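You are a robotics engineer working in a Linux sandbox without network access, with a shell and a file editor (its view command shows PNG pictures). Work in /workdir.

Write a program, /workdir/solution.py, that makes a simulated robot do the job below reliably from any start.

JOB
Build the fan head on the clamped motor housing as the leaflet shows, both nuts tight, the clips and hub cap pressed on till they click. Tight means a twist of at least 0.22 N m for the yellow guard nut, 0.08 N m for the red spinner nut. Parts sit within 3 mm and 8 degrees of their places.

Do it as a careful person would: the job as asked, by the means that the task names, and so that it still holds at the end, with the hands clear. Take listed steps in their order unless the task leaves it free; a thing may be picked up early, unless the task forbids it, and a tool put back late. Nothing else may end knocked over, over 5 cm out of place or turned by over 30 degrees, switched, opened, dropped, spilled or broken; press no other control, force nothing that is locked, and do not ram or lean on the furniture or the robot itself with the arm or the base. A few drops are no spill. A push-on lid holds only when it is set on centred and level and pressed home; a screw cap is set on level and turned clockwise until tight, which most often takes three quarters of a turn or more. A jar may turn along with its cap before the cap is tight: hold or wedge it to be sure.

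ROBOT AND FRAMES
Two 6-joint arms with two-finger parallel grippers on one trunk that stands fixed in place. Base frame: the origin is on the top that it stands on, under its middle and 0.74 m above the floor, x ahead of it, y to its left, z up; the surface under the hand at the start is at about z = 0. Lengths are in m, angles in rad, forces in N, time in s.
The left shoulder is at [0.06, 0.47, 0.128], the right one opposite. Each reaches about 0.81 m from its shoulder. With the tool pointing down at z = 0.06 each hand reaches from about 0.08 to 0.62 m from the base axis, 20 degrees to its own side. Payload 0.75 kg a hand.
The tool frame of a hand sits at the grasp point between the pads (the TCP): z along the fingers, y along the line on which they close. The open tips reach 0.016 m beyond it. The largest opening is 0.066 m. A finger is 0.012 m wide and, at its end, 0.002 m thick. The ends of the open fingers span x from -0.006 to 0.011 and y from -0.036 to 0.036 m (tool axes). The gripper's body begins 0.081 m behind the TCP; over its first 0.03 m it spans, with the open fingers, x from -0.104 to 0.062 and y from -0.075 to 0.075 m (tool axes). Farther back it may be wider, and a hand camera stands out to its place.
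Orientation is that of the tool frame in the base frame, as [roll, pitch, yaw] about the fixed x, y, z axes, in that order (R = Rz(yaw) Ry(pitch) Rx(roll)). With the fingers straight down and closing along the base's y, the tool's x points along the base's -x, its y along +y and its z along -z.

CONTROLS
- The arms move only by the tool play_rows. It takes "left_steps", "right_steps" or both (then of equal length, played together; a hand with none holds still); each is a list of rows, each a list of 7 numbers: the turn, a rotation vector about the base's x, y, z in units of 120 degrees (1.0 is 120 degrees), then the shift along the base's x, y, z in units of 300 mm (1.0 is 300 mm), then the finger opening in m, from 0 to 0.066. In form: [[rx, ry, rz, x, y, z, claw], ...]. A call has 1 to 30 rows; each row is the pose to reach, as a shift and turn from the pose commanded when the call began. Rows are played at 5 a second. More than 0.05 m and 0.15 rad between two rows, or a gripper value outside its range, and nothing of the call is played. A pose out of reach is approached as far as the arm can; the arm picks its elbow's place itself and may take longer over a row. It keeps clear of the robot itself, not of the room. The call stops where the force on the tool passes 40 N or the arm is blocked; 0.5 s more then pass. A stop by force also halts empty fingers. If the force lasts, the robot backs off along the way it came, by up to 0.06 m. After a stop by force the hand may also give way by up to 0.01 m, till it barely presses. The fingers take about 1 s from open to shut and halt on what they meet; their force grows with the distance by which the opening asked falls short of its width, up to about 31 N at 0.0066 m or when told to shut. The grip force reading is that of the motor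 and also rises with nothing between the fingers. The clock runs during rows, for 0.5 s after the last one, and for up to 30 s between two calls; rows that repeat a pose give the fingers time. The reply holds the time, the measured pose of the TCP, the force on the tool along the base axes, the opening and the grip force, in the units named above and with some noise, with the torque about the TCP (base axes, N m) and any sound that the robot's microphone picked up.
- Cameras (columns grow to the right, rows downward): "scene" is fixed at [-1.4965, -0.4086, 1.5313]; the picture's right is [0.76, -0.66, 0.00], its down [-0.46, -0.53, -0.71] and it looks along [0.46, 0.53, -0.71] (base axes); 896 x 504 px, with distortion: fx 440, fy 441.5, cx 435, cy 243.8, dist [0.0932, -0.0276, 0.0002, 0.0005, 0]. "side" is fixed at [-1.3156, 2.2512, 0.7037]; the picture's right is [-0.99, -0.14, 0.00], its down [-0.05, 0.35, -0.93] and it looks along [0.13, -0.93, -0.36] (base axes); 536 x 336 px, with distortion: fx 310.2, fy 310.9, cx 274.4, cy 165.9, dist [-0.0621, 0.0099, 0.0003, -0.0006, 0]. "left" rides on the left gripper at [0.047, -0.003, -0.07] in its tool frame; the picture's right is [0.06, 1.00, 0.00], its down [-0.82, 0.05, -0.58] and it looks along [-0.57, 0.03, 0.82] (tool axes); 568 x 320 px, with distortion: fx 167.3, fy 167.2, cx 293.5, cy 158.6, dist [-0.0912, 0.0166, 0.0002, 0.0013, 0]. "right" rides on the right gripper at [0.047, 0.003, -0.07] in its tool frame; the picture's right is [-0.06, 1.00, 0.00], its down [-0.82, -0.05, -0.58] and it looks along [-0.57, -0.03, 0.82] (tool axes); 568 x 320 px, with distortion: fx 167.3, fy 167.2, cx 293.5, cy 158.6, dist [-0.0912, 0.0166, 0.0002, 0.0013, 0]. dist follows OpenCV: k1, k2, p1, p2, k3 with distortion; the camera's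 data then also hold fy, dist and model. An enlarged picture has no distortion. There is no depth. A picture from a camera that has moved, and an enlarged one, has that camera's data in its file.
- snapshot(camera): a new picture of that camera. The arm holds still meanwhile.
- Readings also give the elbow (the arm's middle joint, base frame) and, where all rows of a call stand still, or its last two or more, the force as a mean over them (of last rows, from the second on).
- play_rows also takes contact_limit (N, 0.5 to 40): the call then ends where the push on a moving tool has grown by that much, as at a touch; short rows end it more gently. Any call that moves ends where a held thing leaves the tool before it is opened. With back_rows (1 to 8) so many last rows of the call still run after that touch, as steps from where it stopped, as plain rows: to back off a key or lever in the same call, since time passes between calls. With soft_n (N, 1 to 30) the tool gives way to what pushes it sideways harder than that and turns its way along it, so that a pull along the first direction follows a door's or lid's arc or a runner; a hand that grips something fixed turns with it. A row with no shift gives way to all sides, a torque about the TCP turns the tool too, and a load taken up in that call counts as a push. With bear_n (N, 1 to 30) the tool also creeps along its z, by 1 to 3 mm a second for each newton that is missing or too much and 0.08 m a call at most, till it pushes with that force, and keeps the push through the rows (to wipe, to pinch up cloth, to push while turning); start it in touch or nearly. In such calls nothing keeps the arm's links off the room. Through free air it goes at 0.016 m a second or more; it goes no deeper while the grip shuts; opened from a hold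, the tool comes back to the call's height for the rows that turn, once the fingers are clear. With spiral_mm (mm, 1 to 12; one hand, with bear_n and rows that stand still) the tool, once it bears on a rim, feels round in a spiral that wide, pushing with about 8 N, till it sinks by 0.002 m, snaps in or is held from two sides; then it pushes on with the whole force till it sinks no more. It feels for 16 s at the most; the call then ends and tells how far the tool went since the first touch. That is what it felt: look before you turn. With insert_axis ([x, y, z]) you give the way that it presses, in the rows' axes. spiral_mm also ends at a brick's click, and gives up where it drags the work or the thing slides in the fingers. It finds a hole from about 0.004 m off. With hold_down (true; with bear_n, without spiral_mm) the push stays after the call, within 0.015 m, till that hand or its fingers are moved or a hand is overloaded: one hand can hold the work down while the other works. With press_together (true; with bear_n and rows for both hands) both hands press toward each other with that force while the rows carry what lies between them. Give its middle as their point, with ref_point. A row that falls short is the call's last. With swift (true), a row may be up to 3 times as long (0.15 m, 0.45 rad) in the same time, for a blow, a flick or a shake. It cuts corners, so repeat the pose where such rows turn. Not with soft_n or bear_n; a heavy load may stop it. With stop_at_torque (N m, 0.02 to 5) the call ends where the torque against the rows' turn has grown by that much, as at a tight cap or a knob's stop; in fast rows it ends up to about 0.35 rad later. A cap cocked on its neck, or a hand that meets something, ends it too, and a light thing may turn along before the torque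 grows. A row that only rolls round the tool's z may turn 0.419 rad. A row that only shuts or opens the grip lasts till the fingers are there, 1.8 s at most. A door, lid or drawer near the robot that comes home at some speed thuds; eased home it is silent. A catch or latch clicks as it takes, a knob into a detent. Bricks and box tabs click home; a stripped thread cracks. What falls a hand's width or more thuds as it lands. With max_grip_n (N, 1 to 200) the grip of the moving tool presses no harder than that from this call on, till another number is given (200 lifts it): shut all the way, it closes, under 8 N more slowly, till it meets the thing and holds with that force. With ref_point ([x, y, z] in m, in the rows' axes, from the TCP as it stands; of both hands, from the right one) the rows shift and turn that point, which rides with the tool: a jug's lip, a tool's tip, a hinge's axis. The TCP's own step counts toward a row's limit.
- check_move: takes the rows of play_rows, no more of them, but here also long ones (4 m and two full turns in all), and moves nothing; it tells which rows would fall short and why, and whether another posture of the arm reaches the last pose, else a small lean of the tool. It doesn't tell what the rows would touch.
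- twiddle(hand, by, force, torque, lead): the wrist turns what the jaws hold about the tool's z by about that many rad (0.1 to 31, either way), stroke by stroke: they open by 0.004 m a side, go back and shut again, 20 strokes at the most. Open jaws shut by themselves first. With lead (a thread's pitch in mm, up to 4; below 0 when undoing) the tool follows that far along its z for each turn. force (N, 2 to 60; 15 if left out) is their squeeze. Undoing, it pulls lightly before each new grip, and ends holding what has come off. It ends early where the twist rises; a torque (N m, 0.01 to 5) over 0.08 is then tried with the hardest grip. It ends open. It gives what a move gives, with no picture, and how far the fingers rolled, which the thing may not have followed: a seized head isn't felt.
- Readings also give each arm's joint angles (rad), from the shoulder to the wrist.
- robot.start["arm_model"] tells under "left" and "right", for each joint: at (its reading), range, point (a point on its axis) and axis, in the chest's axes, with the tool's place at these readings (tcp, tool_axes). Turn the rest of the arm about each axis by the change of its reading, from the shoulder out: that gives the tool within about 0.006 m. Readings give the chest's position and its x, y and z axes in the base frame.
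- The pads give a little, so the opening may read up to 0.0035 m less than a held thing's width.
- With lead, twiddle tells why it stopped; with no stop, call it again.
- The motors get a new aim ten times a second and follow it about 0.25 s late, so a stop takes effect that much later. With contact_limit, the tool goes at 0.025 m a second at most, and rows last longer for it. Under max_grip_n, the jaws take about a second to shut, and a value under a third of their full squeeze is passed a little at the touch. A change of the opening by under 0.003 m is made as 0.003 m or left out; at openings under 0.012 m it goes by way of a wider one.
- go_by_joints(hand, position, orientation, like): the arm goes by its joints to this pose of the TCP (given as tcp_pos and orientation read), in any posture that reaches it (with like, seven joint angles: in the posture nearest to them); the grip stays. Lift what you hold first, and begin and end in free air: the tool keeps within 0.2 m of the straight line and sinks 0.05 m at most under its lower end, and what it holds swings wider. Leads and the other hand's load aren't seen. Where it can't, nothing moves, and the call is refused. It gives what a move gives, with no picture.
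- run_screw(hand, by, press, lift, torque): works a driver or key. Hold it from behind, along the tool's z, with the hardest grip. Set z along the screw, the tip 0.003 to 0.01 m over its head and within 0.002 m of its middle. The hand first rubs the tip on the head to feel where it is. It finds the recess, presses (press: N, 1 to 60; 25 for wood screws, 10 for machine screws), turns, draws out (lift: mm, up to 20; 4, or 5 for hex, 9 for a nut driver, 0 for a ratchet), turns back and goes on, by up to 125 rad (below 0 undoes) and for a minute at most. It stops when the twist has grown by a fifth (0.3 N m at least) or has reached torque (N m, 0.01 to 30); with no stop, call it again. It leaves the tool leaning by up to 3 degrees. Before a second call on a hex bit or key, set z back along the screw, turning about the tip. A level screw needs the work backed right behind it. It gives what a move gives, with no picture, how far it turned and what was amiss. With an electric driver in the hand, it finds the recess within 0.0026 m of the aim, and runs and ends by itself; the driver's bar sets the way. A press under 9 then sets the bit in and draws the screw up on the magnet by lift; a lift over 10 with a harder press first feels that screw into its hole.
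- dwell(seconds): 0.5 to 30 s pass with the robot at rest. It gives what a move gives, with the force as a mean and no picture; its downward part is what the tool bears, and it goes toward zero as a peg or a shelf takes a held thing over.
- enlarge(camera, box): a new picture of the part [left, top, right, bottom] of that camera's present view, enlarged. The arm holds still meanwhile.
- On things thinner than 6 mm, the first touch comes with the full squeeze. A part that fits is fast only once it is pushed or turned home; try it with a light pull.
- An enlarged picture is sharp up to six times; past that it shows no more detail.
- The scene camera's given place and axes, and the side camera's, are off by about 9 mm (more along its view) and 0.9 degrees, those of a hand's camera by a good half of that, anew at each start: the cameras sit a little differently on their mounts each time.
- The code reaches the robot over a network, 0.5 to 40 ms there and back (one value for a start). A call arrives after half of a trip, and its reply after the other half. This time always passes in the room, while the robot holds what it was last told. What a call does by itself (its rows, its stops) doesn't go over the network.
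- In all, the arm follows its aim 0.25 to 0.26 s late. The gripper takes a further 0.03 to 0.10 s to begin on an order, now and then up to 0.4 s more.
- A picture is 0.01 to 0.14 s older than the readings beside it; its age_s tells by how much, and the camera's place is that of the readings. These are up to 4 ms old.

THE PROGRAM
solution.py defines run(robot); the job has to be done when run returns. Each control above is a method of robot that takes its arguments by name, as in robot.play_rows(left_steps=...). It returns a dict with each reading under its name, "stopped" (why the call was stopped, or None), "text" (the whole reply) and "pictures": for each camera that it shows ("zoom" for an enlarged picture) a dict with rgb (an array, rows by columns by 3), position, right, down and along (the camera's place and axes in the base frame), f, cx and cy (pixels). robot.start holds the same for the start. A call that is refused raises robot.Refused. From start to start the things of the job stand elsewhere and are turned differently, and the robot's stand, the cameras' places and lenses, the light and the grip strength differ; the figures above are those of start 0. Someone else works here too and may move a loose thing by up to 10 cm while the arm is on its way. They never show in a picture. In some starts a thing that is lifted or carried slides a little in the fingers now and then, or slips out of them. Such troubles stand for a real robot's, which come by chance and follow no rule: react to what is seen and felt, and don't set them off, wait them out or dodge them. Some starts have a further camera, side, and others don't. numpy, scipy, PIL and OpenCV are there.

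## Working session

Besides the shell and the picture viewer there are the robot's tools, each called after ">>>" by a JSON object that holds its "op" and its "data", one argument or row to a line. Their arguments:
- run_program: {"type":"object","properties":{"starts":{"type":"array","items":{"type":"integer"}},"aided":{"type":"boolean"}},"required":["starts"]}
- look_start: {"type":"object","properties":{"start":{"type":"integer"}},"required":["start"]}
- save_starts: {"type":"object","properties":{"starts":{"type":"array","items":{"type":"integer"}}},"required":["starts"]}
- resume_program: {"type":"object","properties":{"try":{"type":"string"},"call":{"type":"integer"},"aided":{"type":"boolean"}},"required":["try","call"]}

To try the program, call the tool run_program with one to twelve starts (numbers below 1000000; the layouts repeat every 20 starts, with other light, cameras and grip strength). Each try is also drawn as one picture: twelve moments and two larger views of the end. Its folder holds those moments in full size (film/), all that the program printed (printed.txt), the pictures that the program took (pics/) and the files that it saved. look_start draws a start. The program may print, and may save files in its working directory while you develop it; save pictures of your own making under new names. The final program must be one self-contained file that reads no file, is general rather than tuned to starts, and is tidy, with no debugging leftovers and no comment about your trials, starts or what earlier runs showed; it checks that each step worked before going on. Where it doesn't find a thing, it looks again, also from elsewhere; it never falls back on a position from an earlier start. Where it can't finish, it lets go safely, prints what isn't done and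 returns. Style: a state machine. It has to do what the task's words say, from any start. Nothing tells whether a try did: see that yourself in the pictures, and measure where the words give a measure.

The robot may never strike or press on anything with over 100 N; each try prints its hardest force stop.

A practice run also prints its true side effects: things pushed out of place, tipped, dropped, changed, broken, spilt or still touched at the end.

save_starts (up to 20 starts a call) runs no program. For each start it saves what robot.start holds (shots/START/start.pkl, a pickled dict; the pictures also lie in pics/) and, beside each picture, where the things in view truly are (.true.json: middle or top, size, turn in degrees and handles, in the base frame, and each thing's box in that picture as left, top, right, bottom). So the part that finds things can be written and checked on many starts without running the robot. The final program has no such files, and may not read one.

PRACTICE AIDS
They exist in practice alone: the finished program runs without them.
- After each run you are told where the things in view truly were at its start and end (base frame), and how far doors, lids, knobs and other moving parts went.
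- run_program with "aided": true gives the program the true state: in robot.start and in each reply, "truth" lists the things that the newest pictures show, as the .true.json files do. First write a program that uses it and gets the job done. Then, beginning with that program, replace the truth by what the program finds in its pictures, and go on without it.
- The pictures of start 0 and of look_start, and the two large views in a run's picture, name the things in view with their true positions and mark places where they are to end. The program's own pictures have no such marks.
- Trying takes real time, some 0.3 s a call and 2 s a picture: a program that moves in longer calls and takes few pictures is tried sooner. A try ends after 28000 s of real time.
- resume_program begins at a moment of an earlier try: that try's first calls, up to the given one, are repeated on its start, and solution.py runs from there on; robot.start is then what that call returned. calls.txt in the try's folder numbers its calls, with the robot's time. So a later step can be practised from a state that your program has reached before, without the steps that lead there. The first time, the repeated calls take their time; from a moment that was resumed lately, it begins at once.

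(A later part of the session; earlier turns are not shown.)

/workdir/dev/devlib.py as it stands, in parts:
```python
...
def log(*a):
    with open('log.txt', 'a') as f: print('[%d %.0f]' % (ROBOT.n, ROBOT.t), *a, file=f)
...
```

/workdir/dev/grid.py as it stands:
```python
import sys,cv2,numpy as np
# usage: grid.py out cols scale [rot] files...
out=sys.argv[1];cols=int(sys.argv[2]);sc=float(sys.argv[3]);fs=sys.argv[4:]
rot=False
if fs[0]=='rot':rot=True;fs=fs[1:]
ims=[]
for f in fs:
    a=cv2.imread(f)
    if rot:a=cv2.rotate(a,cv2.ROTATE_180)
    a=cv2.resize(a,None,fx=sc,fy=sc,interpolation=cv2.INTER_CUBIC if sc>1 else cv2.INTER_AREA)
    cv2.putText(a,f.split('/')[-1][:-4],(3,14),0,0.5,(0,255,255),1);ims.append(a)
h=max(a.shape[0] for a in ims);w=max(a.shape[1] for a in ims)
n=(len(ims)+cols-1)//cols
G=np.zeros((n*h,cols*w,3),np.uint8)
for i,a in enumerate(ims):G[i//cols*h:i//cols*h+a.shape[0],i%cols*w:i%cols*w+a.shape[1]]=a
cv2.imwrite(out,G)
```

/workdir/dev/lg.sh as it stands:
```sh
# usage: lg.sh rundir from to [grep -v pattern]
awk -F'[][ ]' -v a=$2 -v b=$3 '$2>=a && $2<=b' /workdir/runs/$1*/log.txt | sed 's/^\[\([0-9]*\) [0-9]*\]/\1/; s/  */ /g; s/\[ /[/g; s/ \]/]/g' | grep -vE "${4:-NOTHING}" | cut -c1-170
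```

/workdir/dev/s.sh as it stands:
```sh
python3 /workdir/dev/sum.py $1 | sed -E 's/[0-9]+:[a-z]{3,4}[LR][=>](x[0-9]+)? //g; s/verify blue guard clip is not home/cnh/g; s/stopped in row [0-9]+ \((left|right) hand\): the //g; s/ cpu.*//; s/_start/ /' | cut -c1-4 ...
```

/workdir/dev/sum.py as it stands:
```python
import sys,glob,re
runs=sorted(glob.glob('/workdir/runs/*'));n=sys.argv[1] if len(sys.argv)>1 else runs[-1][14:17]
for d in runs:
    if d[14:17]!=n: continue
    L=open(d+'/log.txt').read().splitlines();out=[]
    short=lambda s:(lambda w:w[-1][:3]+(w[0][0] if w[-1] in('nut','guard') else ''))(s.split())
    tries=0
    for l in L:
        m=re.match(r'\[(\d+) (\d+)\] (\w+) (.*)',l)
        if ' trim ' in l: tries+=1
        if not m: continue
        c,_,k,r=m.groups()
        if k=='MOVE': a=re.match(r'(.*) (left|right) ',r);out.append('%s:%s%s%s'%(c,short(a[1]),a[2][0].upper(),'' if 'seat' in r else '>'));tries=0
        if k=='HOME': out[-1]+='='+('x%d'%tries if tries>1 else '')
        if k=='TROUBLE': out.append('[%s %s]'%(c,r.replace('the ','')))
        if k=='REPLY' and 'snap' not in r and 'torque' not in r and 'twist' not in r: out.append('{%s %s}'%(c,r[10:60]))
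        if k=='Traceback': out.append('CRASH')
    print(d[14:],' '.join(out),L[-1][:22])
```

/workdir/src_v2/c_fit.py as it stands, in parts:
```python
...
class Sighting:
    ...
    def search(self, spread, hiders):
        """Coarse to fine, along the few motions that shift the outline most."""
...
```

>>> {"op": "run_program", "data": {
  "starts": [88,89,90,91,92,93,94,95,96,97,98,99]
}}

```text
start 88: the program ran to its end; ended at 924 s after 522 calls; force stops 1, the hardest at 40 N; side effects: none; picture: runs/043_start88/film.png
truly, at the start (base frame, m): fan motor middle [0.481, 0.32, 0.039], turned 31.0 degrees; grey rear guard middle [0.191, 0.078, 0.022], turned 159.0 degrees; teal rotor middle [0.554, 0.215, 0.01], turned 92.0 degrees; white front guard middle [0.282, -0.198, 0.026], turned -120.0 degrees; yellow guard nut middle [0.318, 0.33, 0.007], turned -160.0 degrees; red spinner nut middle [0.442, -0.374, 0.008], turned 125.0 degrees; teal hub cap middle [0.302, -0.368, 0.007], turned 86.0 degrees; blue guard clip middle [0.479, -0.415, 0.007], turned 85.0 degrees; blue guard clip middle [0.488, 0.016, 0.007], turned -146.0 degrees; blue guard clip middle [0.511, -0.263, 0.007], turned 44.0 degrees
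truly, at the end (base frame, m): grey rear guard middle [0.36, -0.021, 0.092], turned 180.0 degrees; teal rotor middle [0.367, -0.019, 0.106], turned 53.0 degrees; white front guard middle [0.361, -0.022, 0.127], turned -90.0 degrees; yellow guard nut middle [0.36, -0.02, 0.081], turned 99.0 degrees; red spinner nut middle [0.36, -0.021, 0.124], turned 87.0 degrees; teal hub cap middle [0.361, -0.022, 0.148], turned 42.0 degrees; blue guard clip middle [0.285, 0.055, 0.112], turned -146.0 degrees; blue guard clip middle [0.436, 0.055, 0.112], turned 68.0 degrees; blue guard clip middle [0.436, -0.097, 0.112], turned 21.0 degrees; leaflet middle [0.679, -0.174, 0.133], turned -92.0 degrees
verify: the blue guard clip is not home
The fan head is built.

start 89: the program ran to its end; ended at 1144 s after 648 calls; force stops 0; side effects: none; picture: runs/043_start89/film.png
truly, at the start (base frame, m): fan motor middle [0.344, 0.05, 0.039], turned 173.0 degrees; grey rear guard middle [0.048, 0.168, 0.022], turned -179.0 degrees; teal rotor middle [0.473, 0.181, 0.01], turned -10.0 degrees; white front guard middle [0.159, -0.273, 0.026], turned -86.0 degrees; yellow guard nut middle [0.369, 0.422, 0.007], turned 76.0 degrees; red spinner nut middle [0.385, -0.054, 0.008], turned -4.0 degrees; teal hub cap middle [0.379, -0.373, 0.007], turned 162.0 degrees; blue guard clip middle [0.347, -0.1, 0.007], turned 98.0 degrees; blue guard clip middle [0.323, -0.136, 0.007], turned -11.0 degrees; blue guard clip middle [0.287, -0.137, 0.007], turned -120.0 degrees; blue guard clip middle [0.44, -0.272, 0.007], turned 82.0 degrees; leaflet middle [0.584, -0.14, 0.133], turned -90.0 degrees
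truly, at the end (base frame, m): fan motor middle [0.26, -0.019, 0.087], turned 86.0 degrees; grey rear guard middle [0.259, -0.02, 0.092], turned -180.0 degrees; teal rotor middle [0.266, -0.024, 0.106], turned 3.0 degrees; white front guard middle [0.259, -0.021, 0.127], turned 0.0 degrees; yellow guard nut middle [0.26, -0.02, 0.081], turned 13.0 degrees; teal hub cap middle [0.379, -0.373, 0.007], turned 162.0 degrees; blue guard clip middle [0.184, -0.096, 0.112], turned 146.0 degrees; blue guard clip middle [0.183, 0.055, 0.112], turned 112.0 degrees; blue guard clip middle [0.329, 0.048, 0.114], turned -81.0 degrees; blue guard clip middle [0.335, -0.096, 0.112], turned 126.0 degrees; leaflet middle [0.584, -0.14, 0.133], turned -90.0 degrees
approach: the blue guard clip is not where it was
verify: the blue guard clip is not home
approach: the blue guard clip is not where it was
choose: not found: blue guard clip
choose: not found: blue guard clip
Not mounted: blue guard clip, teal hub cap

start 90: the program ran to its end; ended at 1001 s after 573 calls; force stops 0; side effects: none; picture: runs/043_start90/film.png
truly, at the start (base frame, m): fan motor middle [0.49, -0.003, 0.039], turned 136.0 degrees; grey rear guard middle [0.244, 0.22, 0.022], turned -79.0 degrees; teal rotor middle [0.561, 0.224, 0.01], turned -83.0 degrees; white front guard middle [0.325, -0.198, 0.026], turned -79.0 degrees; yellow guard nut middle [0.516, 0.405, 0.007], turned 178.0 degrees; red spinner nut middle [0.438, 0.169, 0.008], turned 23.0 degrees; teal hub cap middle [0.483, -0.331, 0.007], turned 8.0 degrees; blue guard clip middle [0.44, -0.422, 0.007], turned -66.0 degrees; blue guard clip middle [0.474, -0.182, 0.007], turned -64.0 degrees; blue guard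 clip middle [0.414, 0.083, 0.007], turned -3.0 degrees; leaflet middle [0.634, -0.09, 0.133], turned -90.0 degrees
truly, at the end (base frame, m): fan motor middle [0.31, 0.03, 0.087], turned 86.0 degrees; grey rear guard middle [0.31, 0.03, 0.092], turned 1.0 degrees; teal rotor middle [0.303, 0.031, 0.106], turned -143.0 degrees; white front guard middle [0.309, 0.029, 0.127], turned -89.0 degrees; yellow guard nut middle [0.31, 0.03, 0.081], turned 125.0 degrees; red spinner nut middle [0.31, 0.03, 0.124], turned -83.0 degrees; teal hub cap middle [0.309, 0.029, 0.148], turned 52.0 degrees; blue guard clip middle [0.236, -0.047, 0.112], turned -18.0 degrees; blue guard clip middle [0.387, -0.045, 0.112], turned 71.0 degrees; blue guard clip middle [0.233, 0.104, 0.112], turned -2.0 degrees
approach: the grey rear guard is not where it was
verify: the blue guard clip is not home
verify: the blue guard clip is not where it was left
verify: the blue guard clip is not home
The fan head is built.

start 91: the program ran to its end; ended at 1075 s after 627 calls; force stops 0; side effects: none; picture: runs/043_start91/film.png
truly, at the start (base frame, m): fan motor middle [0.53, -0.084, 0.039], turned 143.0 degrees; grey rear guard middle [0.279, 0.212, 0.022], turned -10.0 degrees; teal rotor middle [0.584, 0.239, 0.01], turned 63.0 degrees; white front guard middle [0.365, -0.201, 0.026], turned 3.0 degrees; yellow guard nut middle [0.541, 0.427, 0.007], turned 150.0 degrees; red spinner nut middle [0.547, -0.003, 0.008], turned 67.0 degrees; teal hub cap middle [0.53, -0.405, 0.007], turned -147.0 degrees; blue guard clip middle [0.515, 0.089, 0.007], turned -123.0 degrees; blue guard clip middle [0.459, -0.33, 0.007], turned 117.0 degrees; blue guard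 clip middle [0.464, 0.031, 0.007], turned -170.0 degrees; blue guard clip middle [0.283, -0.333, 0.007], turned 106.0 degrees; leaflet middle [0.685, -0.085, 0.133], turned -90.0 degrees
truly, at the end (base frame, m): fan motor middle [0.36, -0.021, 0.087], turned 86.0 degrees; grey rear guard middle [0.36, -0.021, 0.092], turned 0.0 degrees; teal rotor middle [0.367, -0.024, 0.106], turned 17.0 degrees; white front guard middle [0.36, -0.022, 0.127], turned 0.0 degrees; yellow guard nut middle [0.36, -0.02, 0.081], turned 43.0 degrees; red spinner nut middle [0.36, -0.021, 0.124], turned 33.0 degrees; teal hub cap middle [0.36, -0.022, 0.148], turned -102.0 degrees; blue guard clip middle [0.436, 0.055, 0.112], turned -158.0 degrees; blue guard clip middle [0.435, -0.097, 0.112], turned -120.0 degrees
survey: the left camera did not see the housing and a guard well
approach: the yellow guard nut is not where it was
verify: the blue guard clip is not home
The fan head is built.

start 92: the program ran to its end; ended at 907 s after 510 calls; force stops 0; side effects: none; picture: runs/043_start92/film.png
truly, at the start (base frame, m): fan motor middle [0.454, -0.064, 0.039], turned 60.0 degrees; grey rear guard middle [0.209, 0.134, 0.022], turned 171.0 degrees; teal rotor middle [0.519, 0.248, 0.01], turned 62.0 degrees; white front guard middle [0.178, -0.19, 0.026], turned -99.0 degrees; yellow guard nut middle [0.317, 0.325, 0.007], turned 152.0 degrees; red spinner nut middle [0.484, 0.097, 0.008], turned 134.0 degrees; teal hub cap middle [0.434, -0.24, 0.007], turned -138.0 degrees; blue guard clip middle [0.382, -0.305, 0.007], turned 130.0 degrees; blue guard clip middle [0.21, -0.406, 0.007], turned 113.0 degrees; blue guard clip middle [0.367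, -0.23, 0.007], turned 87.0 degrees; blue guard clip middle [0.431, 0.07, 0.007], turned -72.0 degrees; leaflet middle [0.634, -0.14, 0.133], turned -90.0 degrees
truly, at the end (base frame, m): fan motor middle [0.31, -0.02, 0.087], turned 86.0 degrees; grey rear guard middle [0.31, -0.02, 0.092], turned -179.0 degrees; teal rotor middle [0.317, -0.022, 0.106], turned 23.0 degrees; white front guard middle [0.309, -0.02, 0.127], turned 1.0 degrees; yellow guard nut middle [0.31, -0.02, 0.081], turned 114.0 degrees; red spinner nut middle [0.31, -0.02, 0.124], turned -5.0 degrees; teal hub cap middle [0.309, -0.02, 0.148], turned -108.0 degrees; blue guard clip middle [0.387, -0.094, 0.112], turned 83.0 degrees; leaflet middle [0.634, -0.14, 0.133], turned -90.0 degrees
verify: the blue guard clip is not home
The fan head is built.

start 93: the program ran to its end; ended at 938 s after 534 calls; force stops 0; side effects: none; picture: runs/043_start93/film.png
truly, at the start (base frame, m): fan motor middle [0.304, -0.118, 0.039], turned -56.0 degrees; grey rear guard middle [0.109, 0.214, 0.022], turned -65.0 degrees; teal rotor middle [0.349, 0.25, 0.01], turned 87.0 degrees; white front guard middle [0.006, -0.2, 0.026], turned -131.0 degrees; yellow guard nut middle [0.251, 0.41, 0.007], turned -136.0 degrees; red spinner nut middle [0.321, -0.169, 0.008], turned 176.0 degrees; teal hub cap middle [0.235, -0.299, 0.007], turned 8.0 degrees; blue guard clip middle [0.353, -0.085, 0.007], turned 151.0 degrees; blue guard clip middle [0.309, -0.273, 0.007], turned -129.0 degrees; blue guard clip middle [0.311, -0.319, 0.007], turned 171.0 degrees; leaflet middle [0.484, -0.14, 0.133], turned -90.0 degrees
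truly, at the end (base frame, m): fan motor middle [0.16, -0.021, 0.087], turned -94.0 degrees; grey rear guard middle [0.161, -0.021, 0.092], turned -1.0 degrees; teal rotor middle [0.167, -0.02, 0.106], turned 44.0 degrees; white front guard middle [0.161, -0.02, 0.127], turned 179.0 degrees; yellow guard nut middle [0.16, -0.02, 0.081], turned 133.0 degrees; teal hub cap middle [0.161, -0.02, 0.148], turned 37.0 degrees; blue guard clip middle [0.086, 0.056, 0.112], turned -165.0 degrees; leaflet middle [0.484, -0.14, 0.133], turned -90.0 degrees
approach: the yellow guard nut is not where it was
verify: the blue guard clip is not home
The fan head is built.

start 94: the program ran to its end; ended at 946 s after 528 calls; force stops 1, the hardest at 40 N; side effects: none; picture: runs/043_start94/film.png
truly, at the start (base frame, m): fan motor middle [0.611, 0.182, 0.039], turned -144.0 degrees; grey rear guard middle [0.272, 0.248, 0.022], turned -103.0 degrees; teal rotor middle [0.519, 0.405, 0.01], turned 73.0 degrees; white front guard middle [0.257, -0.195, 0.026], turned -70.0 degrees; yellow guard nut middle [0.486, 0.045, 0.007], turned -117.0 degrees; red spinner nut middle [0.465, -0.227, 0.008], turned -83.0 degrees; teal hub cap middle [0.441, -0.441, 0.007], turned -30.0 degrees; blue guard clip middle [0.419, -0.331, 0.007], turned -46.0 degrees; blue guard clip middle [0.494, -0.282, 0.007], turned -28.0 degrees; blue guard clip middle [0.555, -0.299, 0.007], turned -82.0 degrees; blue guard clip middle [0.344, -0.365, 0.007], turned -33.0 degrees; leaflet middle [0.681, -0.149, 0.133], turned -91.0 degrees
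truly, at the end (base frame, m): fan motor middle [0.36, -0.019, 0.087], turned -94.0 degrees; grey rear guard middle [0.36, -0.02, 0.092], turned -180.0 degrees; teal rotor middle [0.366, -0.024, 0.106], turned 6.0 degrees; white front guard middle [0.359, -0.02, 0.127], turned -90.0 degrees; yellow guard nut middle [0.36, -0.02, 0.081], turned 123.0 degrees; red spinner nut middle [0.36, -0.019, 0.124], turned -56.0 degrees; teal hub cap middle [0.359, -0.02, 0.148], turned 28.0 degrees; blue guard clip middle [0.436, -0.095, 0.112], turned -112.0 degrees; blue guard clip middle [0.284, 0.055, 0.112], turned 72.0 degrees; blue guard clip middle [0.435, 0.056, 0.112], turned -51.0 degrees; blue guard clip middle [0.285, -0.096, 0.112], turned -5.0 degrees
verify: the blue guard clip is not home
The fan head is built.

start 95: the program ran to its end; ended at 1007 s after 571 calls; force stops 0; side effects: none; picture: runs/043_start95/film.png
truly, at the start (base frame, m): fan motor middle [0.455, 0.017, 0.039], turned -98.0 degrees; grey rear guard middle [0.238, 0.252, 0.022], turned 21.0 degrees; teal rotor middle [0.512, 0.233, 0.01], turned 71.0 degrees; white front guard middle [0.211, -0.185, 0.026], turned -74.0 degrees; yellow guard nut middle [0.368, 0.429, 0.007], turned -18.0 degrees; red spinner nut middle [0.404, -0.281, 0.008], turned -86.0 degrees; teal hub cap middle [0.332, -0.424, 0.007], turned 49.0 degrees; blue guard clip middle [0.385, 0.072, 0.007], turned 11.0 degrees; blue guard clip middle [0.428, -0.099, 0.007], turned 23.0 degrees; blue guard clip middle [0.387, 0.164, 0.007], turned 178.0 degrees; blue guard clip middle [0.408, -0.234, 0.007], turned 24.0 degrees; leaflet middle [0.634, -0.09, 0.133], turned -90.0 degrees
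truly, at the end (base frame, m): fan motor middle [0.31, 0.03, 0.087], turned -94.0 degrees; grey rear guard middle [0.31, 0.031, 0.092], turned 90.0 degrees; teal rotor middle [0.303, 0.029, 0.106], turned -138.0 degrees; white front guard middle [0.31, 0.03, 0.127], turned 0.0 degrees; yellow guard nut middle [0.31, 0.03, 0.081], turned -77.0 degrees; teal hub cap middle [0.31, 0.03, 0.148], turned 30.0 degrees; blue guard clip middle [0.386, -0.045, 0.112], turned 23.0 degrees; blue guard clip middle [0.386, 0.106, 0.112], turned 149.0 degrees
insert: the teal rotor is not in the fingers
verify: the blue guard clip is not home
verify: the teal hub cap is not home
The fan head is built.

start 96: the program ran to its end; ended at 1017 s after 583 calls; force stops 0; side effects: none; picture: runs/043_start96/film.png
truly, at the start (base frame, m): fan motor middle [0.364, 0.306, 0.039], turned -113.0 degrees; grey rear guard middle [0.203, 0.284, 0.022], turned -77.0 degrees; teal rotor middle [0.448, 0.178, 0.01], turned -70.0 degrees; white front guard middle [0.232, -0.223, 0.026], turned 17.0 degrees; yellow guard nut middle [0.477, 0.382, 0.007], turned 138.0 degrees; red spinner nut middle [0.418, -0.018, 0.008], turned 141.0 degrees; teal hub cap middle [0.434, -0.318, 0.007], turned 43.0 degrees; blue guard clip middle [0.276, 0.084, 0.007], turned 78.0 degrees; blue guard clip middle [0.38, -0.178, 0.007], turned -15.0 degrees; blue guard clip middle [0.352, -0.015, 0.007], turned -147.0 degrees; blue guard clip middle [0.233, -0.409, 0.007], turned -91.0 degrees; leaflet middle [0.584, -0.14, 0.133], turned -90.0 degrees
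truly, at the end (base frame, m): fan motor middle [0.26, -0.019, 0.087], turned -94.0 degrees; grey rear guard middle [0.26, -0.02, 0.092], turned 179.0 degrees; teal rotor middle [0.253, -0.023, 0.106], turned -112.0 degrees; white front guard middle [0.26, -0.02, 0.127], turned 89.0 degrees; yellow guard nut middle [0.26, -0.02, 0.081], turned 75.0 degrees; red spinner nut middle [0.26, -0.019, 0.124], turned 73.0 degrees; teal hub cap middle [0.26, -0.02, 0.148], turned 12.0 degrees; blue guard clip middle [0.185, 0.057, 0.112], turned 132.0 degrees; blue guard clip middle [0.335, -0.096, 0.112], turned -20.0 degrees; blue guard clip middle [0.337, 0.055, 0.112], turned -116.0 degrees; leaflet middle [0.584, -0.14, 0.133], turned -90.0 degrees
carry: the right arm was stopped on its way
verify: the blue guard clip is not home
The fan head is built.

start 97: the program ran to its end; ended at 930 s after 525 calls; force stops 0; side effects: none; picture: runs/043_start97/film.png
truly, at the start (base frame, m): fan motor middle [0.394, -0.029, 0.039], turned -106.0 degrees; grey rear guard middle [0.203, 0.115, 0.022], turned -156.0 degrees; teal rotor middle [0.508, 0.133, 0.01], turned 172.0 degrees; white front guard middle [0.055, -0.208, 0.026], turned -88.0 degrees; yellow guard nut middle [0.334, 0.302, 0.007], turned -2.0 degrees; red spinner nut middle [0.372, -0.206, 0.008], turned -132.0 degrees; teal hub cap middle [0.207, -0.488, 0.007], turned -36.0 degrees; blue guard clip middle [0.253, -0.161, 0.007], turned 133.0 degrees; blue guard clip middle [0.389, -0.098, 0.007], turned 3.0 degrees; blue guard clip middle [0.343, -0.395, 0.007], turned 148.0 degrees; leaflet middle [0.534, -0.19, 0.133], turned -90.0 degrees
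truly, at the end (base frame, m): fan motor middle [0.21, -0.069, 0.087], turned -94.0 degrees; grey rear guard middle [0.209, -0.071, 0.092], turned 0.0 degrees; teal rotor middle [0.203, -0.066, 0.106], turned -169.0 degrees; white front guard middle [0.21, -0.07, 0.127], turned -90.0 degrees; yellow guard nut middle [0.21, -0.07, 0.081], turned -98.0 degrees; teal hub cap middle [0.21, -0.07, 0.148], turned 38.0 degrees; blue guard clip middle [0.285, -0.146, 0.112], turned 140.0 degrees; leaflet middle [0.534, -0.19, 0.133], turned -90.0 degrees
approach: the yellow guard nut is not where it was
The fan head is built.

start 98: the program ran to its end; ended at 1201 s after 670 calls; force stops 0; side effects: none; picture: runs/043_start98/film.png
truly, at the start (base frame, m): fan motor middle [0.415, 0.39, 0.039], turned 44.0 degrees; grey rear guard middle [0.288, 0.213, 0.022], turned -97.0 degrees; teal rotor middle [0.517, 0.262, 0.01], turned -84.0 degrees; white front guard middle [0.166, -0.23, 0.026], turned 13.0 degrees; yellow guard nut middle [0.277, 0.421, 0.007], turned -39.0 degrees; red spinner nut middle [0.403, -0.145, 0.008], turned 63.0 degrees; teal hub cap middle [0.332, -0.286, 0.007], turned -61.0 degrees; blue guard clip middle [0.441, 0.096, 0.007], turned 147.0 degrees; blue guard clip middle [0.427, -0.267, 0.007], turned -120.0 degrees; blue guard clip middle [0.385, -0.024, 0.007], turned 102.0 degrees; blue guard clip middle [0.473, -0.217, 0.007], turned 154.0 degrees; leaflet middle [0.62, -0.101, 0.133], turned -89.0 degrees
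truly, at the end (base frame, m): fan motor middle [0.31, 0.03, 0.087], turned -94.0 degrees; grey rear guard middle [0.31, 0.03, 0.092], turned -91.0 degrees; teal rotor middle [0.303, 0.029, 0.106], turned -130.0 degrees; white front guard middle [0.31, 0.03, 0.127], turned 179.0 degrees; yellow guard nut middle [0.31, 0.03, 0.081], turned -88.0 degrees; red spinner nut middle [0.31, 0.03, 0.124], turned -44.0 degrees; teal hub cap middle [0.31, 0.03, 0.148], turned -40.0 degrees; blue guard clip middle [0.236, 0.107, 0.112], turned 156.0 degrees; blue guard clip middle [0.385, -0.046, 0.112], turned -20.0 degrees; blue guard clip middle [0.234, -0.044, 0.112], turned 169.0 degrees; blue guard clip middle [0.387, 0.105, 0.112], turned 63.0 degrees
verify: the blue guard clip is not home
verify: the blue guard clip is not home
The fan head is built.

start 99: the program ran to its end; ended at 1072 s after 602 calls; force stops 0; side effects: none; picture: runs/043_start99/film.png
truly, at the start (base frame, m): fan motor middle [0.495, -0.229, 0.039], turned -172.0 degrees; grey rear guard middle [0.171, 0.189, 0.022], turned 126.0 degrees; teal rotor middle [0.464, 0.28, 0.01], turned -47.0 degrees; white front guard middle [0.175, -0.151, 0.026], turned -78.0 degrees; yellow guard nut middle [0.366, 0.475, 0.007], turned 47.0 degrees; red spinner nut middle [0.472, -0.074, 0.008], turned 118.0 degrees; teal hub cap middle [0.382, -0.245, 0.007], turned 50.0 degrees; blue guard clip middle [0.421, 0.107, 0.007], turned -16.0 degrees; blue guard clip middle [0.373, -0.072, 0.007], turned 31.0 degrees; blue guard clip middle [0.498, -0.295, 0.007], turned -66.0 degrees; blue guard clip middle [0.491, 0.083, 0.007], turned -44.0 degrees; leaflet middle [0.634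, -0.09, 0.133], turned -90.0 degrees
truly, at the end (base frame, m): fan motor middle [0.31, 0.03, 0.087], turned -94.0 degrees; grey rear guard middle [0.31, 0.03, 0.092], turned 90.0 degrees; teal rotor middle [0.306, 0.025, 0.106], turned -91.0 degrees; white front guard middle [0.31, 0.029, 0.127], turned 0.0 degrees; yellow guard nut middle [0.31, 0.03, 0.081], turned -13.0 degrees; red spinner nut middle [0.31, 0.03, 0.124], turned 115.0 degrees; teal hub cap middle [0.31, 0.029, 0.148], turned 76.0 degrees; blue guard clip middle [0.385, -0.046, 0.112], turned 120.0 degrees; blue guard clip middle [0.234, -0.045, 0.112], turned -108.0 degrees
approach: the grey rear guard is not where it was
verify: the blue guard clip is not home
verify: the blue guard clip is not home
verify: the teal hub cap is not home
The fan head is built.
```

```bash
cd /workdir; sh dev/s.sh 043; grep -nE "MOVE|TROUBLE" runs/043_start89/log.txt | tail -12 | cut -c1-140
```

```text
043 88 449:cliR {472 force on the to} [476 cnh] [522 924]
043 89 [144 approach blue guard clip is not where it was] 499:cliR [530 cnh] 533:cliL [537 approach blue guard clip is not where it was] [596 choose not found: blue guard clip] [647 choose not found: blue guard clip] [648 1144]
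043 90 107:guagL [110 approach grey rear guard is not where it was] 402:cliR [441 cnh] 460:cliL [495 verify blue guard clip is not where it was left] 501:cliL [520 cnh] [573 1001]
043 91 [80 survey left camera did not see housing and a guard well] [199 approach yellow guard nut is not where it was] 472:cliL [505 cnh] [627 1075]
043 92 428:cliL [460 cnh] [510 907]
043 93 150:nutyL [153 approach yellow guard nut is not where it was] 426:cliR [456 cnh] [534 938]
043 94 437:cliR {465 force on the to} [469 cnh] [528 946]
043 95 193:rotL {211 held thing left } [212 insert teal rotor is not in fingers] 471:cliL [499 cnh] 520:capR [549 verify teal hub cap is not home] [571 1006]
043 96 354:guawR {372 held thing left} [372 carry right arm was stopped on its way] 502:cliR [535 cnh] [583 1017]
043 97 [149 approach yellow guard nut is not where it was] [525 930]
043 98 446:cliL [482 cnh] 534:cliR [565 cnh] [670 1202]
043 99 114:guagL [120 approach grey rear guard is not where it was] 410:cliL [444 cnh] 496:cliL [523 cnh] 545:capR [575 verify teal hub cap is not home] [602 1072]
297:[275 451] MOVE red spinner nut right effort 8.2 from [384.9 -54.6  -0. ] to [ 420. -160.] lean -0.30 
325:[295 491] MOVE red spinner nut right effort 1.6 from [ 421.6 -159.8    0. ] to seat lean 0.00 
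408:[385 720] MOVE white front guard right effort 2.0 from [ 158.3 -273.4    0.1] to seat lean 0.30 
444:[411 762] MOVE blue guard clip right effort 1.5 from [ 340.3 -280.     0.1] to seat lean 0.00 
486:[439 802] MOVE blue guard clip right effort 1.9 from [ 439.9 -271.1   -0. ] to seat lean 0.00 
527:[468 843] MOVE blue guard clip right effort 2.3 from [ 296.6 -215.     0. ] to seat lean -0.15 
569:[499 890] MOVE blue guard clip right effort 3.7 from [ 380.4 -200.1   -0. ] to seat lean -0.30 
610:[530 932] TROUBLE verify the blue guard clip is not home
616:[533 936] MOVE blue guard clip left effort 5.4 from [333.2  52.7  98.9] to seat lean -0.15 
620:[537 947] TROUBLE approach the blue guard clip is not where it was
640:[596 1051] TROUBLE choose not found: blue guard clip
654:[647 1140] TROUBLE choose not found: blue guard clip
```

```bash
cd /workdir; sh dev/lg.sh 043_start89 509 548 'STATE' | cut -c1-125; cd runs/043_start89; python3 ../../dev/grid.py /tmp/g.png 3 0.75 $(ls s51[1-9]* s52* s53[0-7]* | grep jpg | head -12)
```

```text
509 regard blue guard clip 0.96 0.96 n 65/95 moved [0. 0. 0. -0.2 0.1 -0.]
509 held [5.5 0.1 20.3] [-297. -4.7 -954.9]
511 regard blue guard clip 0.93 0.93 n 64/95 moved [-0. -0. -0. -0.7 0.5 0.]
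511 held [5.6 0.1 20.3] [-297.2 -4.7 -954.8]
512 glide h 34.4 miss [0.5 0.1 -3.6] [-0.6 4.9 1.7] F [5.4 8.9 2.7] w 13.4
513 look guard pin 0.83 n 45/54 moved [-0. 1. 0.1 -0.9 -0.6 -3.4]
514 glide h 28.5 miss [1.5 -1.1 -1.5] [3.1 1.6 0.3] F [-1.5 -4.8 -3.3] w 13.4
515 glide h 12.3 miss [-0.4 0.4 -1.7] [0.5 1.5 -1.6] F [-1.5 -4.5 -3.6] w 13.4
516 regard blue guard clip 0.93 0.93 n 64/95 moved [-0. 0. 0. -0.3 0.2 0.]
517 look guard pin 0.84 n 36/49 moved [-0.3 -0.1 -0.1 -1.3 -0.5 -7.9]
518 trim h 12.7 miss [0.4 -0. 0.5] [2.8 1.6 -0.8] F [-5. -10.4 -4.9]
519 glide h 7.8 miss [-0. 0.5 0.6] [0. 0.6 -3.3] F [2.5 2.8 0.] w 13.4
520 push 8 h 7.9 F [0.6 -0.3 4.7] at [331.1 54.8 133.4] w 13.2
521 push 12 h 7.4 F [7.8 13.1 13.4] at [330.6 54.5 133.] w 13.2
522 push 15 h 5.6 F [6.7 9.3 12.7] at [329.3 52. 131.2] w 13.2
523 push 18 h -0.2 F [7. 13.7 18.5] at [326.9 48.6 125.4] w 13.2
524 push 20 h -0.8 F [6.8 11.6 19.5] at [325.8 47.4 124.8] w 13.2
525 push 22 h -0.8 F [5.3 8.9 16.] at [325.8 47.1 124.8] w 13.2
526 push 24 h -0.8 F [13. 23.6 25.2] at [325.8 47. 124.8] w 13.2
527 push 0 h -0.7 F [5.3 9.5 2.] at [326.3 46.7 124.9] w 13.2
528 fingers 23.1
529 glide miss [-0.3 0.3 1.7] [-2.3 -0.9 -1.1] F [-2.8 -7.1 -3.7] w 23.1
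530 look blue guard clip 0.59 n 48/94 moved [-1.4 -2.9 -7.4 -24.7 -8.8 1.]
530 TROUBLE verify the blue guard clip is not home
531 push 0 F [2.7 3.4 1.8] at [326.6 46.6 149.8] w 23.1
532 fingers 27.3
533 glide miss [0. 0.5 2.1] [-0.6 0.4 1.7] F [5.5 10. 5.6] w 27.3
533 MOVE blue guard clip left effort 5.4 from [333.2 52.7 98.9] to seat lean -0.15 
536 look blue guard clip 0.19 n 18/94 moved [-0.9 0.4 0.6 -6.4 -3.5 0.3]
537 look blue guard clip 0.30 n 28/94 moved [-7.2 -6.7 3.8 12.9 5.2 -1.5]
537 TROUBLE approach the blue guard clip is not where it was
538 push 0 F [-4.8 5.6 -3.5] at [331.6 52.1 164.8] w 26.8
539 fingers 26.8
540 glide miss [0. -0.2 0.3] [-1.9 0.3 0.4] F [5.2 -6.2 3.4] w 26.8
541 look blue guard clip 0.12 n 11/93 moved [-2.9 -1.2 6.8 58.5 -156.1 -2.9]
543 look blue guard clip 0.14 n 13/92 moved [-6.6 -0.3 -0.4 -3.2 -217.6 -0.6]
545 look blue guard clip 0.24 n 22/93 moved [-6. -2.5 6.7 -261.4 -18.2 -0.7]
548 spot blue guard clip 0.24 n 22/93 moved [1.6 -8. 0.1 0.2 -0.1 -0.]ls: cannot access 's52*': No such file or directory
```

View /tmp/g.png

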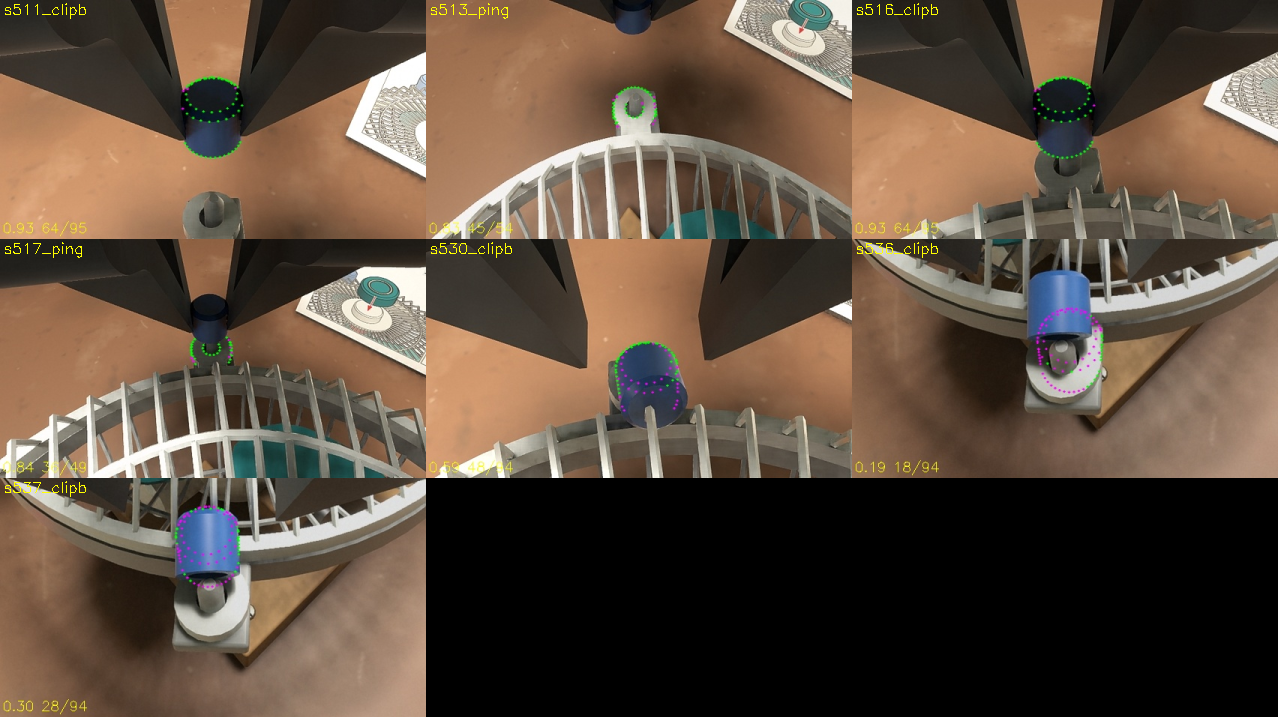

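```bash
cd /workdir; cat > dev/presses.py <<'E'
import sys,re,glob,numpy as np
out=[]
for d in sorted(sum([glob.glob('/workdir/runs/%s_*'%a) for a in sys.argv[2:]],[])):
    st='';seq=[];h0=None;lean='';p0=None
    for l in open(d+'/log.txt'):
        m=re.search(r'MOVE.*lean (\S+)',l)
        if m: lean=m[1]
        m=re.search(r'STATE (\w+) ?(.*)',l)
        if m:
            if st=='press' and seq and sys.argv[1] in name: out.append((seq[0],'%s L%s %s|%s%s d%.1f'%(d[-2:],lean[:-1],h0,' '.join('%.0f'%h for h in seq),'*' if snap else '',drift)))
            seq=[];st=m[1];name=m[2];snap=False;p0=None
        m=re.search(r'glide h (\S+)',l)
        if m: h0=m[1]
        m=re.search(r'push (\d+) h (\S+).*at \[([^\]]*)\](.*)',l)
        if m and st=='press' and int(m[1])>0:
            seq.append(float(m[2]));snap='snap' in m[4];p=np.array(m[3].split(),float)
            if p0 is None:p0=p
            drift=np.linalg.norm((p-p0)[:2])
out.sort(reverse=True);print(len(out),np.histogram([o[0] for o in out],np.arange(-2,11))[0])
print('\n'.join(o[1] for o in out[:22]))
E
python3 dev/presses.py clip 040 042 043
```

```text
120 [ 0  0  1 14 10 24 24 22  9 14  2  0]
93 L0.0 8.0|8 6 5 1 1 -0* d0.9
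93 L0.0 7.8|8 6 4 0 -1* d0.1
89 L-0.3 7.8|8 7 6 -0 -1 -1 -1 d9.4
76 L-0.1 8.0|8 6 6 2 1 1 -0 d0.9
73 L0.0 7.9|8 6 2 1 0* d1.4
83 L0.0 7.9|8 5 1 0* d0.9
92 L0.0 7.8|8 7 2 2 0* d1.8
79 L0.0 7.6|8 5 0 0 0 -1* d3.3
85 L0.0 7.6|8 5 1 -0* d2.0
75 L0.1 7.6|8 6 1 1 0 -1* d3.3
74 L0.0 7.3|8 6 2 1* d1.8
93 L0.0 7.9|7 2 1 1 0* d0.5
79 L-0.1 7.8|7 7 5 2 1 0 -0 d2.4
75 L-0.1 7.4|7 7 7 3 1 1 1 d3.0
94 L-0.3 7.6|7 3 0* d2.4
75 L0.0 7.9|7 5 2 2 2 0* d1.3
70 L0.0 7.0|7 5 1 1 -0* d0.7
89 L0.0 7.8|7 6 1 -0* d1.2
78 L0.0 6.6|7 4 1 1 -0* d1.1
99 L-0.1 6.3|7 7 6 3 1 1 0 d3.0
91 L0.0 6.6|6 3 -0* d1.3
91 L-0.1 6.4|6 5 5 2 1 1 1 d3.4
```

```bash
cd /workdir; sh dev/lg.sh 043_start95 198 232 'STATE|push|fingers [0-9]' | cut -c1-125; sh dev/lg.sh 043_start96 366 382 'STATE|push|fingers [0-9]' | cut -c1-125; sh dev/lg.sh 043_start90 488 503 'STATE|fingers [0-9]' | cut -c1-110;  sh dev/lg.sh 043_start91 0 80 'STATE|spot.* 0\.[0-5][0-9] n|nothing' | cut -c1-100
```

```text
198 glide miss [0.1 0.3 -0.7] [0.9 2.4 0.4] F [-6.5 1.7 -2.7] w 44.0
198 trim miss [0. 0.3 -0.7] [0.9 2.4 0.4] F [-6.5 1.7 -2.7]
200 regard teal rotor 0.97 0.97 n 116/134 moved [-0.2 0.1 0.3 -1.7 -0.7 -0.7]
200 held [4.4 -0.2 27.1] [-3.4 -0. -1000.]
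201 glide miss [0.6 -0.3 -1.1] [0.6 1.1 0.6] F [1.1 -1. -1.2] w 30.1
202 regard teal rotor 0.97 0.97 n 116/134 moved [-0. 0. 0. -0.7 -0.5 -0.4]
202 held [4.4 -0.2 27.1] [-3.1 0.8 -1000.]
204 regard teal rotor 0.08 0.94 n 112/133 moved [-0. -0.1 -6. -6. 1.6 -0.7]
204 held [4.5 -0.3 33.1] [-6.2 6.2 -1000.]
205 glide h 35.8 miss [0.9 0.1 1.] [-2.1 -4.8 -2.2] F [0.8 -1.9 -1.4] w 30.1
206 regard teal rotor 0.92 0.93 n 111/133 moved [0. 0. -0.1 1.2 0.6 1.]
207 look grey rear guard 0.45 n 55/232 moved [0.3 0.4 -0.1 0.9 2.1 0.2]
208 trim h 36.0 miss [-0.3 -0.1 0.2] [2.3 -2.6 3.] F [2.1 -1.2 0.4]
209 glide h 29.9 miss [-0.1 0.5 -0.6] [-2.7 2.3 3.5] F [-2. 2.5 -2.3] w 30.1
210 glide h 24.1 miss [-0.4 -0.3 -0.3] [2.3 0.3 3.] F [-5.1 8.2 -5.4] w 30.1
211 REPLY play_rows stopped in row 1 (left hand): the held thing left the tool; the commanded pose is now the measured one No
211 glide h 24.2 miss [0.5 -0.6 9.1] [-0.7 -2.7 4.1] F [0.4 -1.9 -0.1] w 0.0
212 glide h 35.3 miss [-1.6 1.1 0.5] [4.3 7.2 -4.1] F [-6.7 12.4 -5.4] w 0.0
212 TROUBLE insert the teal rotor is not in the fingers
215 glide miss [0.3 -0.4 -2.8] [-1.6 4.1 4.] F [-2.7 6.8 -2.8] w 43.5
216 look teal rotor 0.85 n 106/132 moved [-0.4 -0.6 -14. -9.7 -3.6 257.2]
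216 MOVE teal rotor left effort 1.7 from [312.9 31.1 96.1] to seat lean 0.00 
218 look teal rotor 0.88 n 110/133 moved [-0.4 -1. -0.2 0.8 1.5 1.4]
219 glide miss [0.6 0.7 -2.] [-4. 3. 0.5] F [-0.4 2.1 -3.2] w 43.5
220 look teal rotor 0.84 n 99/134 moved [-0.6 -0.9 -0. -0.6 1.5 -0.5]
221 glide miss [0.8 -0.5 -1.3] [0.3 1.3 1.3] F [0.9 -0.1 -0.6] w 43.5
221 trim miss [0.8 -0.5 -1.3] [0.3 1.3 1.3] F [0.9 -0.1 -0.6]
223 regard teal rotor 0.89 0.88 n 96/133 moved [-0.8 -0.7 0.2 -0.1 1.2 -0.8]
223 held [4.5 -0.3 26.8] [1.1 -0.5 -1000.]
224 glide miss [0.2 0.3 -0.2] [-0.1 -4. -0.5] F [-3.2 4.3 -3.4] w 30.1
225 regard teal rotor 0.89 0.88 n 105/133 moved [-0. 0. -0. -0.6 -0.1 -0.5]
225 held [4.5 -0.3 26.9] [1.1 0.1 -1000.]
227 regard teal rotor 0.95 0.95 n 112/133 moved [-0. -0. -0. -0.5 0.2 0.1]
227 held [4.6 -0.3 26.9] [0.7 0.6 -1000.]
228 glide h 33.1 miss [0.8 -0.4 -1.7] [-3.6 1.7 0.5] F [7.4 -11.7 4.1] w 30.1
229 regard teal rotor 0.94 0.93 n 111/133 moved [-0. -0. 0. -0.3 0.4 0.1]
230 look grey rear guard 0.44 n 51/232 moved [0.4 0.4 0.3 0.8 -1. 0.5]
231 trim h 32.7 miss [0.4 -0. -0.4] [-1.5 5.1 0.4] F [3.7 -6.8 0.5]
232 glide h 27.4 miss [0.3 -0.4 0.2] [1.6 -0.9 0.1] F [2.4 -4.5 0.4] w 30.1
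367 regard white front guard 0.87 0.89 n 70/121 moved [0.6 -0.1 -0.1 -3.8 -3.7 -1.]
367 held [3.8 -0.3 59.5] [-3.3 2.4 -1000.]
368 glide miss [-0.1 -0.1 -1.1] [-0.4 5. -2.3] F [2.7 3.9 -2.7] w 32.8
369 glide miss [-0. -0.7 -0.8] [0.5 0.7 -2.2] F [2. 3.8 -2.4] w 32.8
370 glide miss [-0.1 -0.8 0.2] [2.2 -4.8 -0.7] F [-0.7 0.9 -2.9] w 32.8
371 regard white front guard 0.85 0.85 n 67/121 moved [0. 0. -0. 0.4 0. 0.1]
371 held [3.7 -0.3 59.5] [-3. 2.1 -1000.]
372 REPLY play_rows stopped in row 5 (right hand): the held thing left the tool; the commanded pose is now the measured one N
372 TROUBLE carry the right arm was stopped on its way
375 glide miss [-0.7 -0.9 -1.8] [-2.8 6.1 -0.5] F [-2.4 -2.2 -2.6] w 46.2
378 spot white front guard 0.41 0.47 1.00 1.00 0.41 n 155/160 moved [13.9 -2.2 -0.4 -0.2 0.4 254.9]
378 MOVE white front guard right effort 0.7 from [220.1 -250.4 -0.] to seat lean 0.15 
380 look grey rear guard 0.98 n 175/232 moved [-0.7 0.3 -0.2 -1.1 -1.9 0.4]
382 look grey rear guard 0.93 n 158/232 moved [-0.2 0.3 -0.1 1.4 -0.3 0.1]
488 push 0 h -1.7 F [-6.8 6.7 -5.4] at [387.3 111.9 124.4] w 13.3
490 glide miss [-0.3 -0.3 0.7] [-2.7 -2.4 -5.2] F [0.9 -0.6 -0.4] w 23.3
491 look blue guard clip 0.35 n 33/94 moved [-1.2 -1.1 -5.9 -4.6 -7.3 -0.1]
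493 look blue guard clip 0.28 n 26/93 moved [-4.1 -2. 2.7 10.8 -9.6 0.4]
495 look blue guard clip 0.33 n 31/94 moved [-2.3 -2. -2.9 1.3 -12.1 0.2]
495 TROUBLE verify the blue guard clip is not where it was left
496 push 0 F [-7.3 5.5 -7.] at [380.6 122.3 196.2] w 66.0
498 glide miss [-0.3 -0.9 -0.3] [3.8 -1. -4.2] F [1.7 -1.2 0.6] w 66.0
499 look blue guard clip 0.34 n 32/94 moved [5.2 0.5 -0.7 -217.5 -186. -4.2]
501 look blue guard clip 0.55 n 52/94 moved [1. 0.9 0.9 -79. 357.1 2.3]
501 MOVE blue guard clip left effort 3.5 from [380.6 106.9 110.1] to seat lean -0.15 
503 look blue guard clip 0.51 n 47/93 moved [0.5 -0.4 -0.1 7.7 36.8 -0.1]
1 fingers fingers 0.99 n 71/72 moved [1.5 -2.4 1. 0.8 2.7 2.1]
2 fingers fingers 1.00 n 72/72 moved [-1.4 -1.3 -4.4 -2.6 -1.3 0.2]
7 spot leaflet 0.75 0.62 n 51/96 moved [116.9 -21. -70.2 -20.9 133.8 287.4]
52 look white front guard 0.99 n 145/154 moved [-1.6 0.7 1.3 17.6 -11.2 -4.9]
53 look motor housing 0.88 n 23/77 moved [-0.3 0.5 -0.3 -0.2 2.8 2.2]
55 look white front guard 0.97 n 102/135 moved [0.4 0.1 -0.3 -1.5 -0.8 0.4]
56 look motor housing 0.89 n 95/107 moved [-0.2 -0.1 0.4 0.4 0.3 0.1]
58 look white front guard 1.00 n 47/136 moved [0.9 0.7 -0.1 1.4 -3.5 1.3]
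59 look motor housing 0.80 n 74/92 moved [0.3 0. -0.2 -5.2 -0.9 -0.1]
61 look white front guard 0.99 n 137/152 moved [-0.6 -0.3 0.1 -0.3 3.2 -1.1]
62 look motor housing 0.83 n 60/72 moved [-0.5 -0.3 0. 0.7 3.4 -1.1]
64 look white front guard 1.00 n 129/152 moved [-0.4 0.1 -0.1 -1.6 -0.2 0.4]
65 look motor housing 0.77 n 37/80 moved [-0.4 -0.2 0.1 -1.6 4. 0.2]
68 look grey rear guard 0.26 n 51/232 moved [-3.1 -5.9 0.7 -24.9 -16.8 6.3]
69 look motor housing 0.53 n 30/80 moved [26.4 0.5 7.1 -22.6 -21.7 -138.5]
71 look motor housing 0.37 n 35/102 moved [37.9 -1.2 1.7 -11.7 -5.4 -11.6]
73 look grey rear guard 0.31 n 36/222 moved [-0.4 0.1 0.5 1.5 1.4 0.7]
74 look motor housing 0.42 n 37/96 moved [27.7 -0.2 0.4 4.9 -0.5 -11.1]
76 look grey rear guard 0.17 n 34/232 moved [-0.7 -6.5 0.4 -26.1 -23.8 4.2]
77 look motor housing 0.59 n 32/81 moved [34. -13.6 4. -15.8 -13.3 -138.7]
79 look grey rear guard 0.20 n 40/232 moved [-0.1 1.9 -0.7 4.5 2.8 -4.8]
80 look motor housing 0.17 n 7/78 moved [0.3 -0.1 -0. 0.2 0.2 -1.1]
80 TROUBLE survey the left camera did not see the housing and a guard well
```

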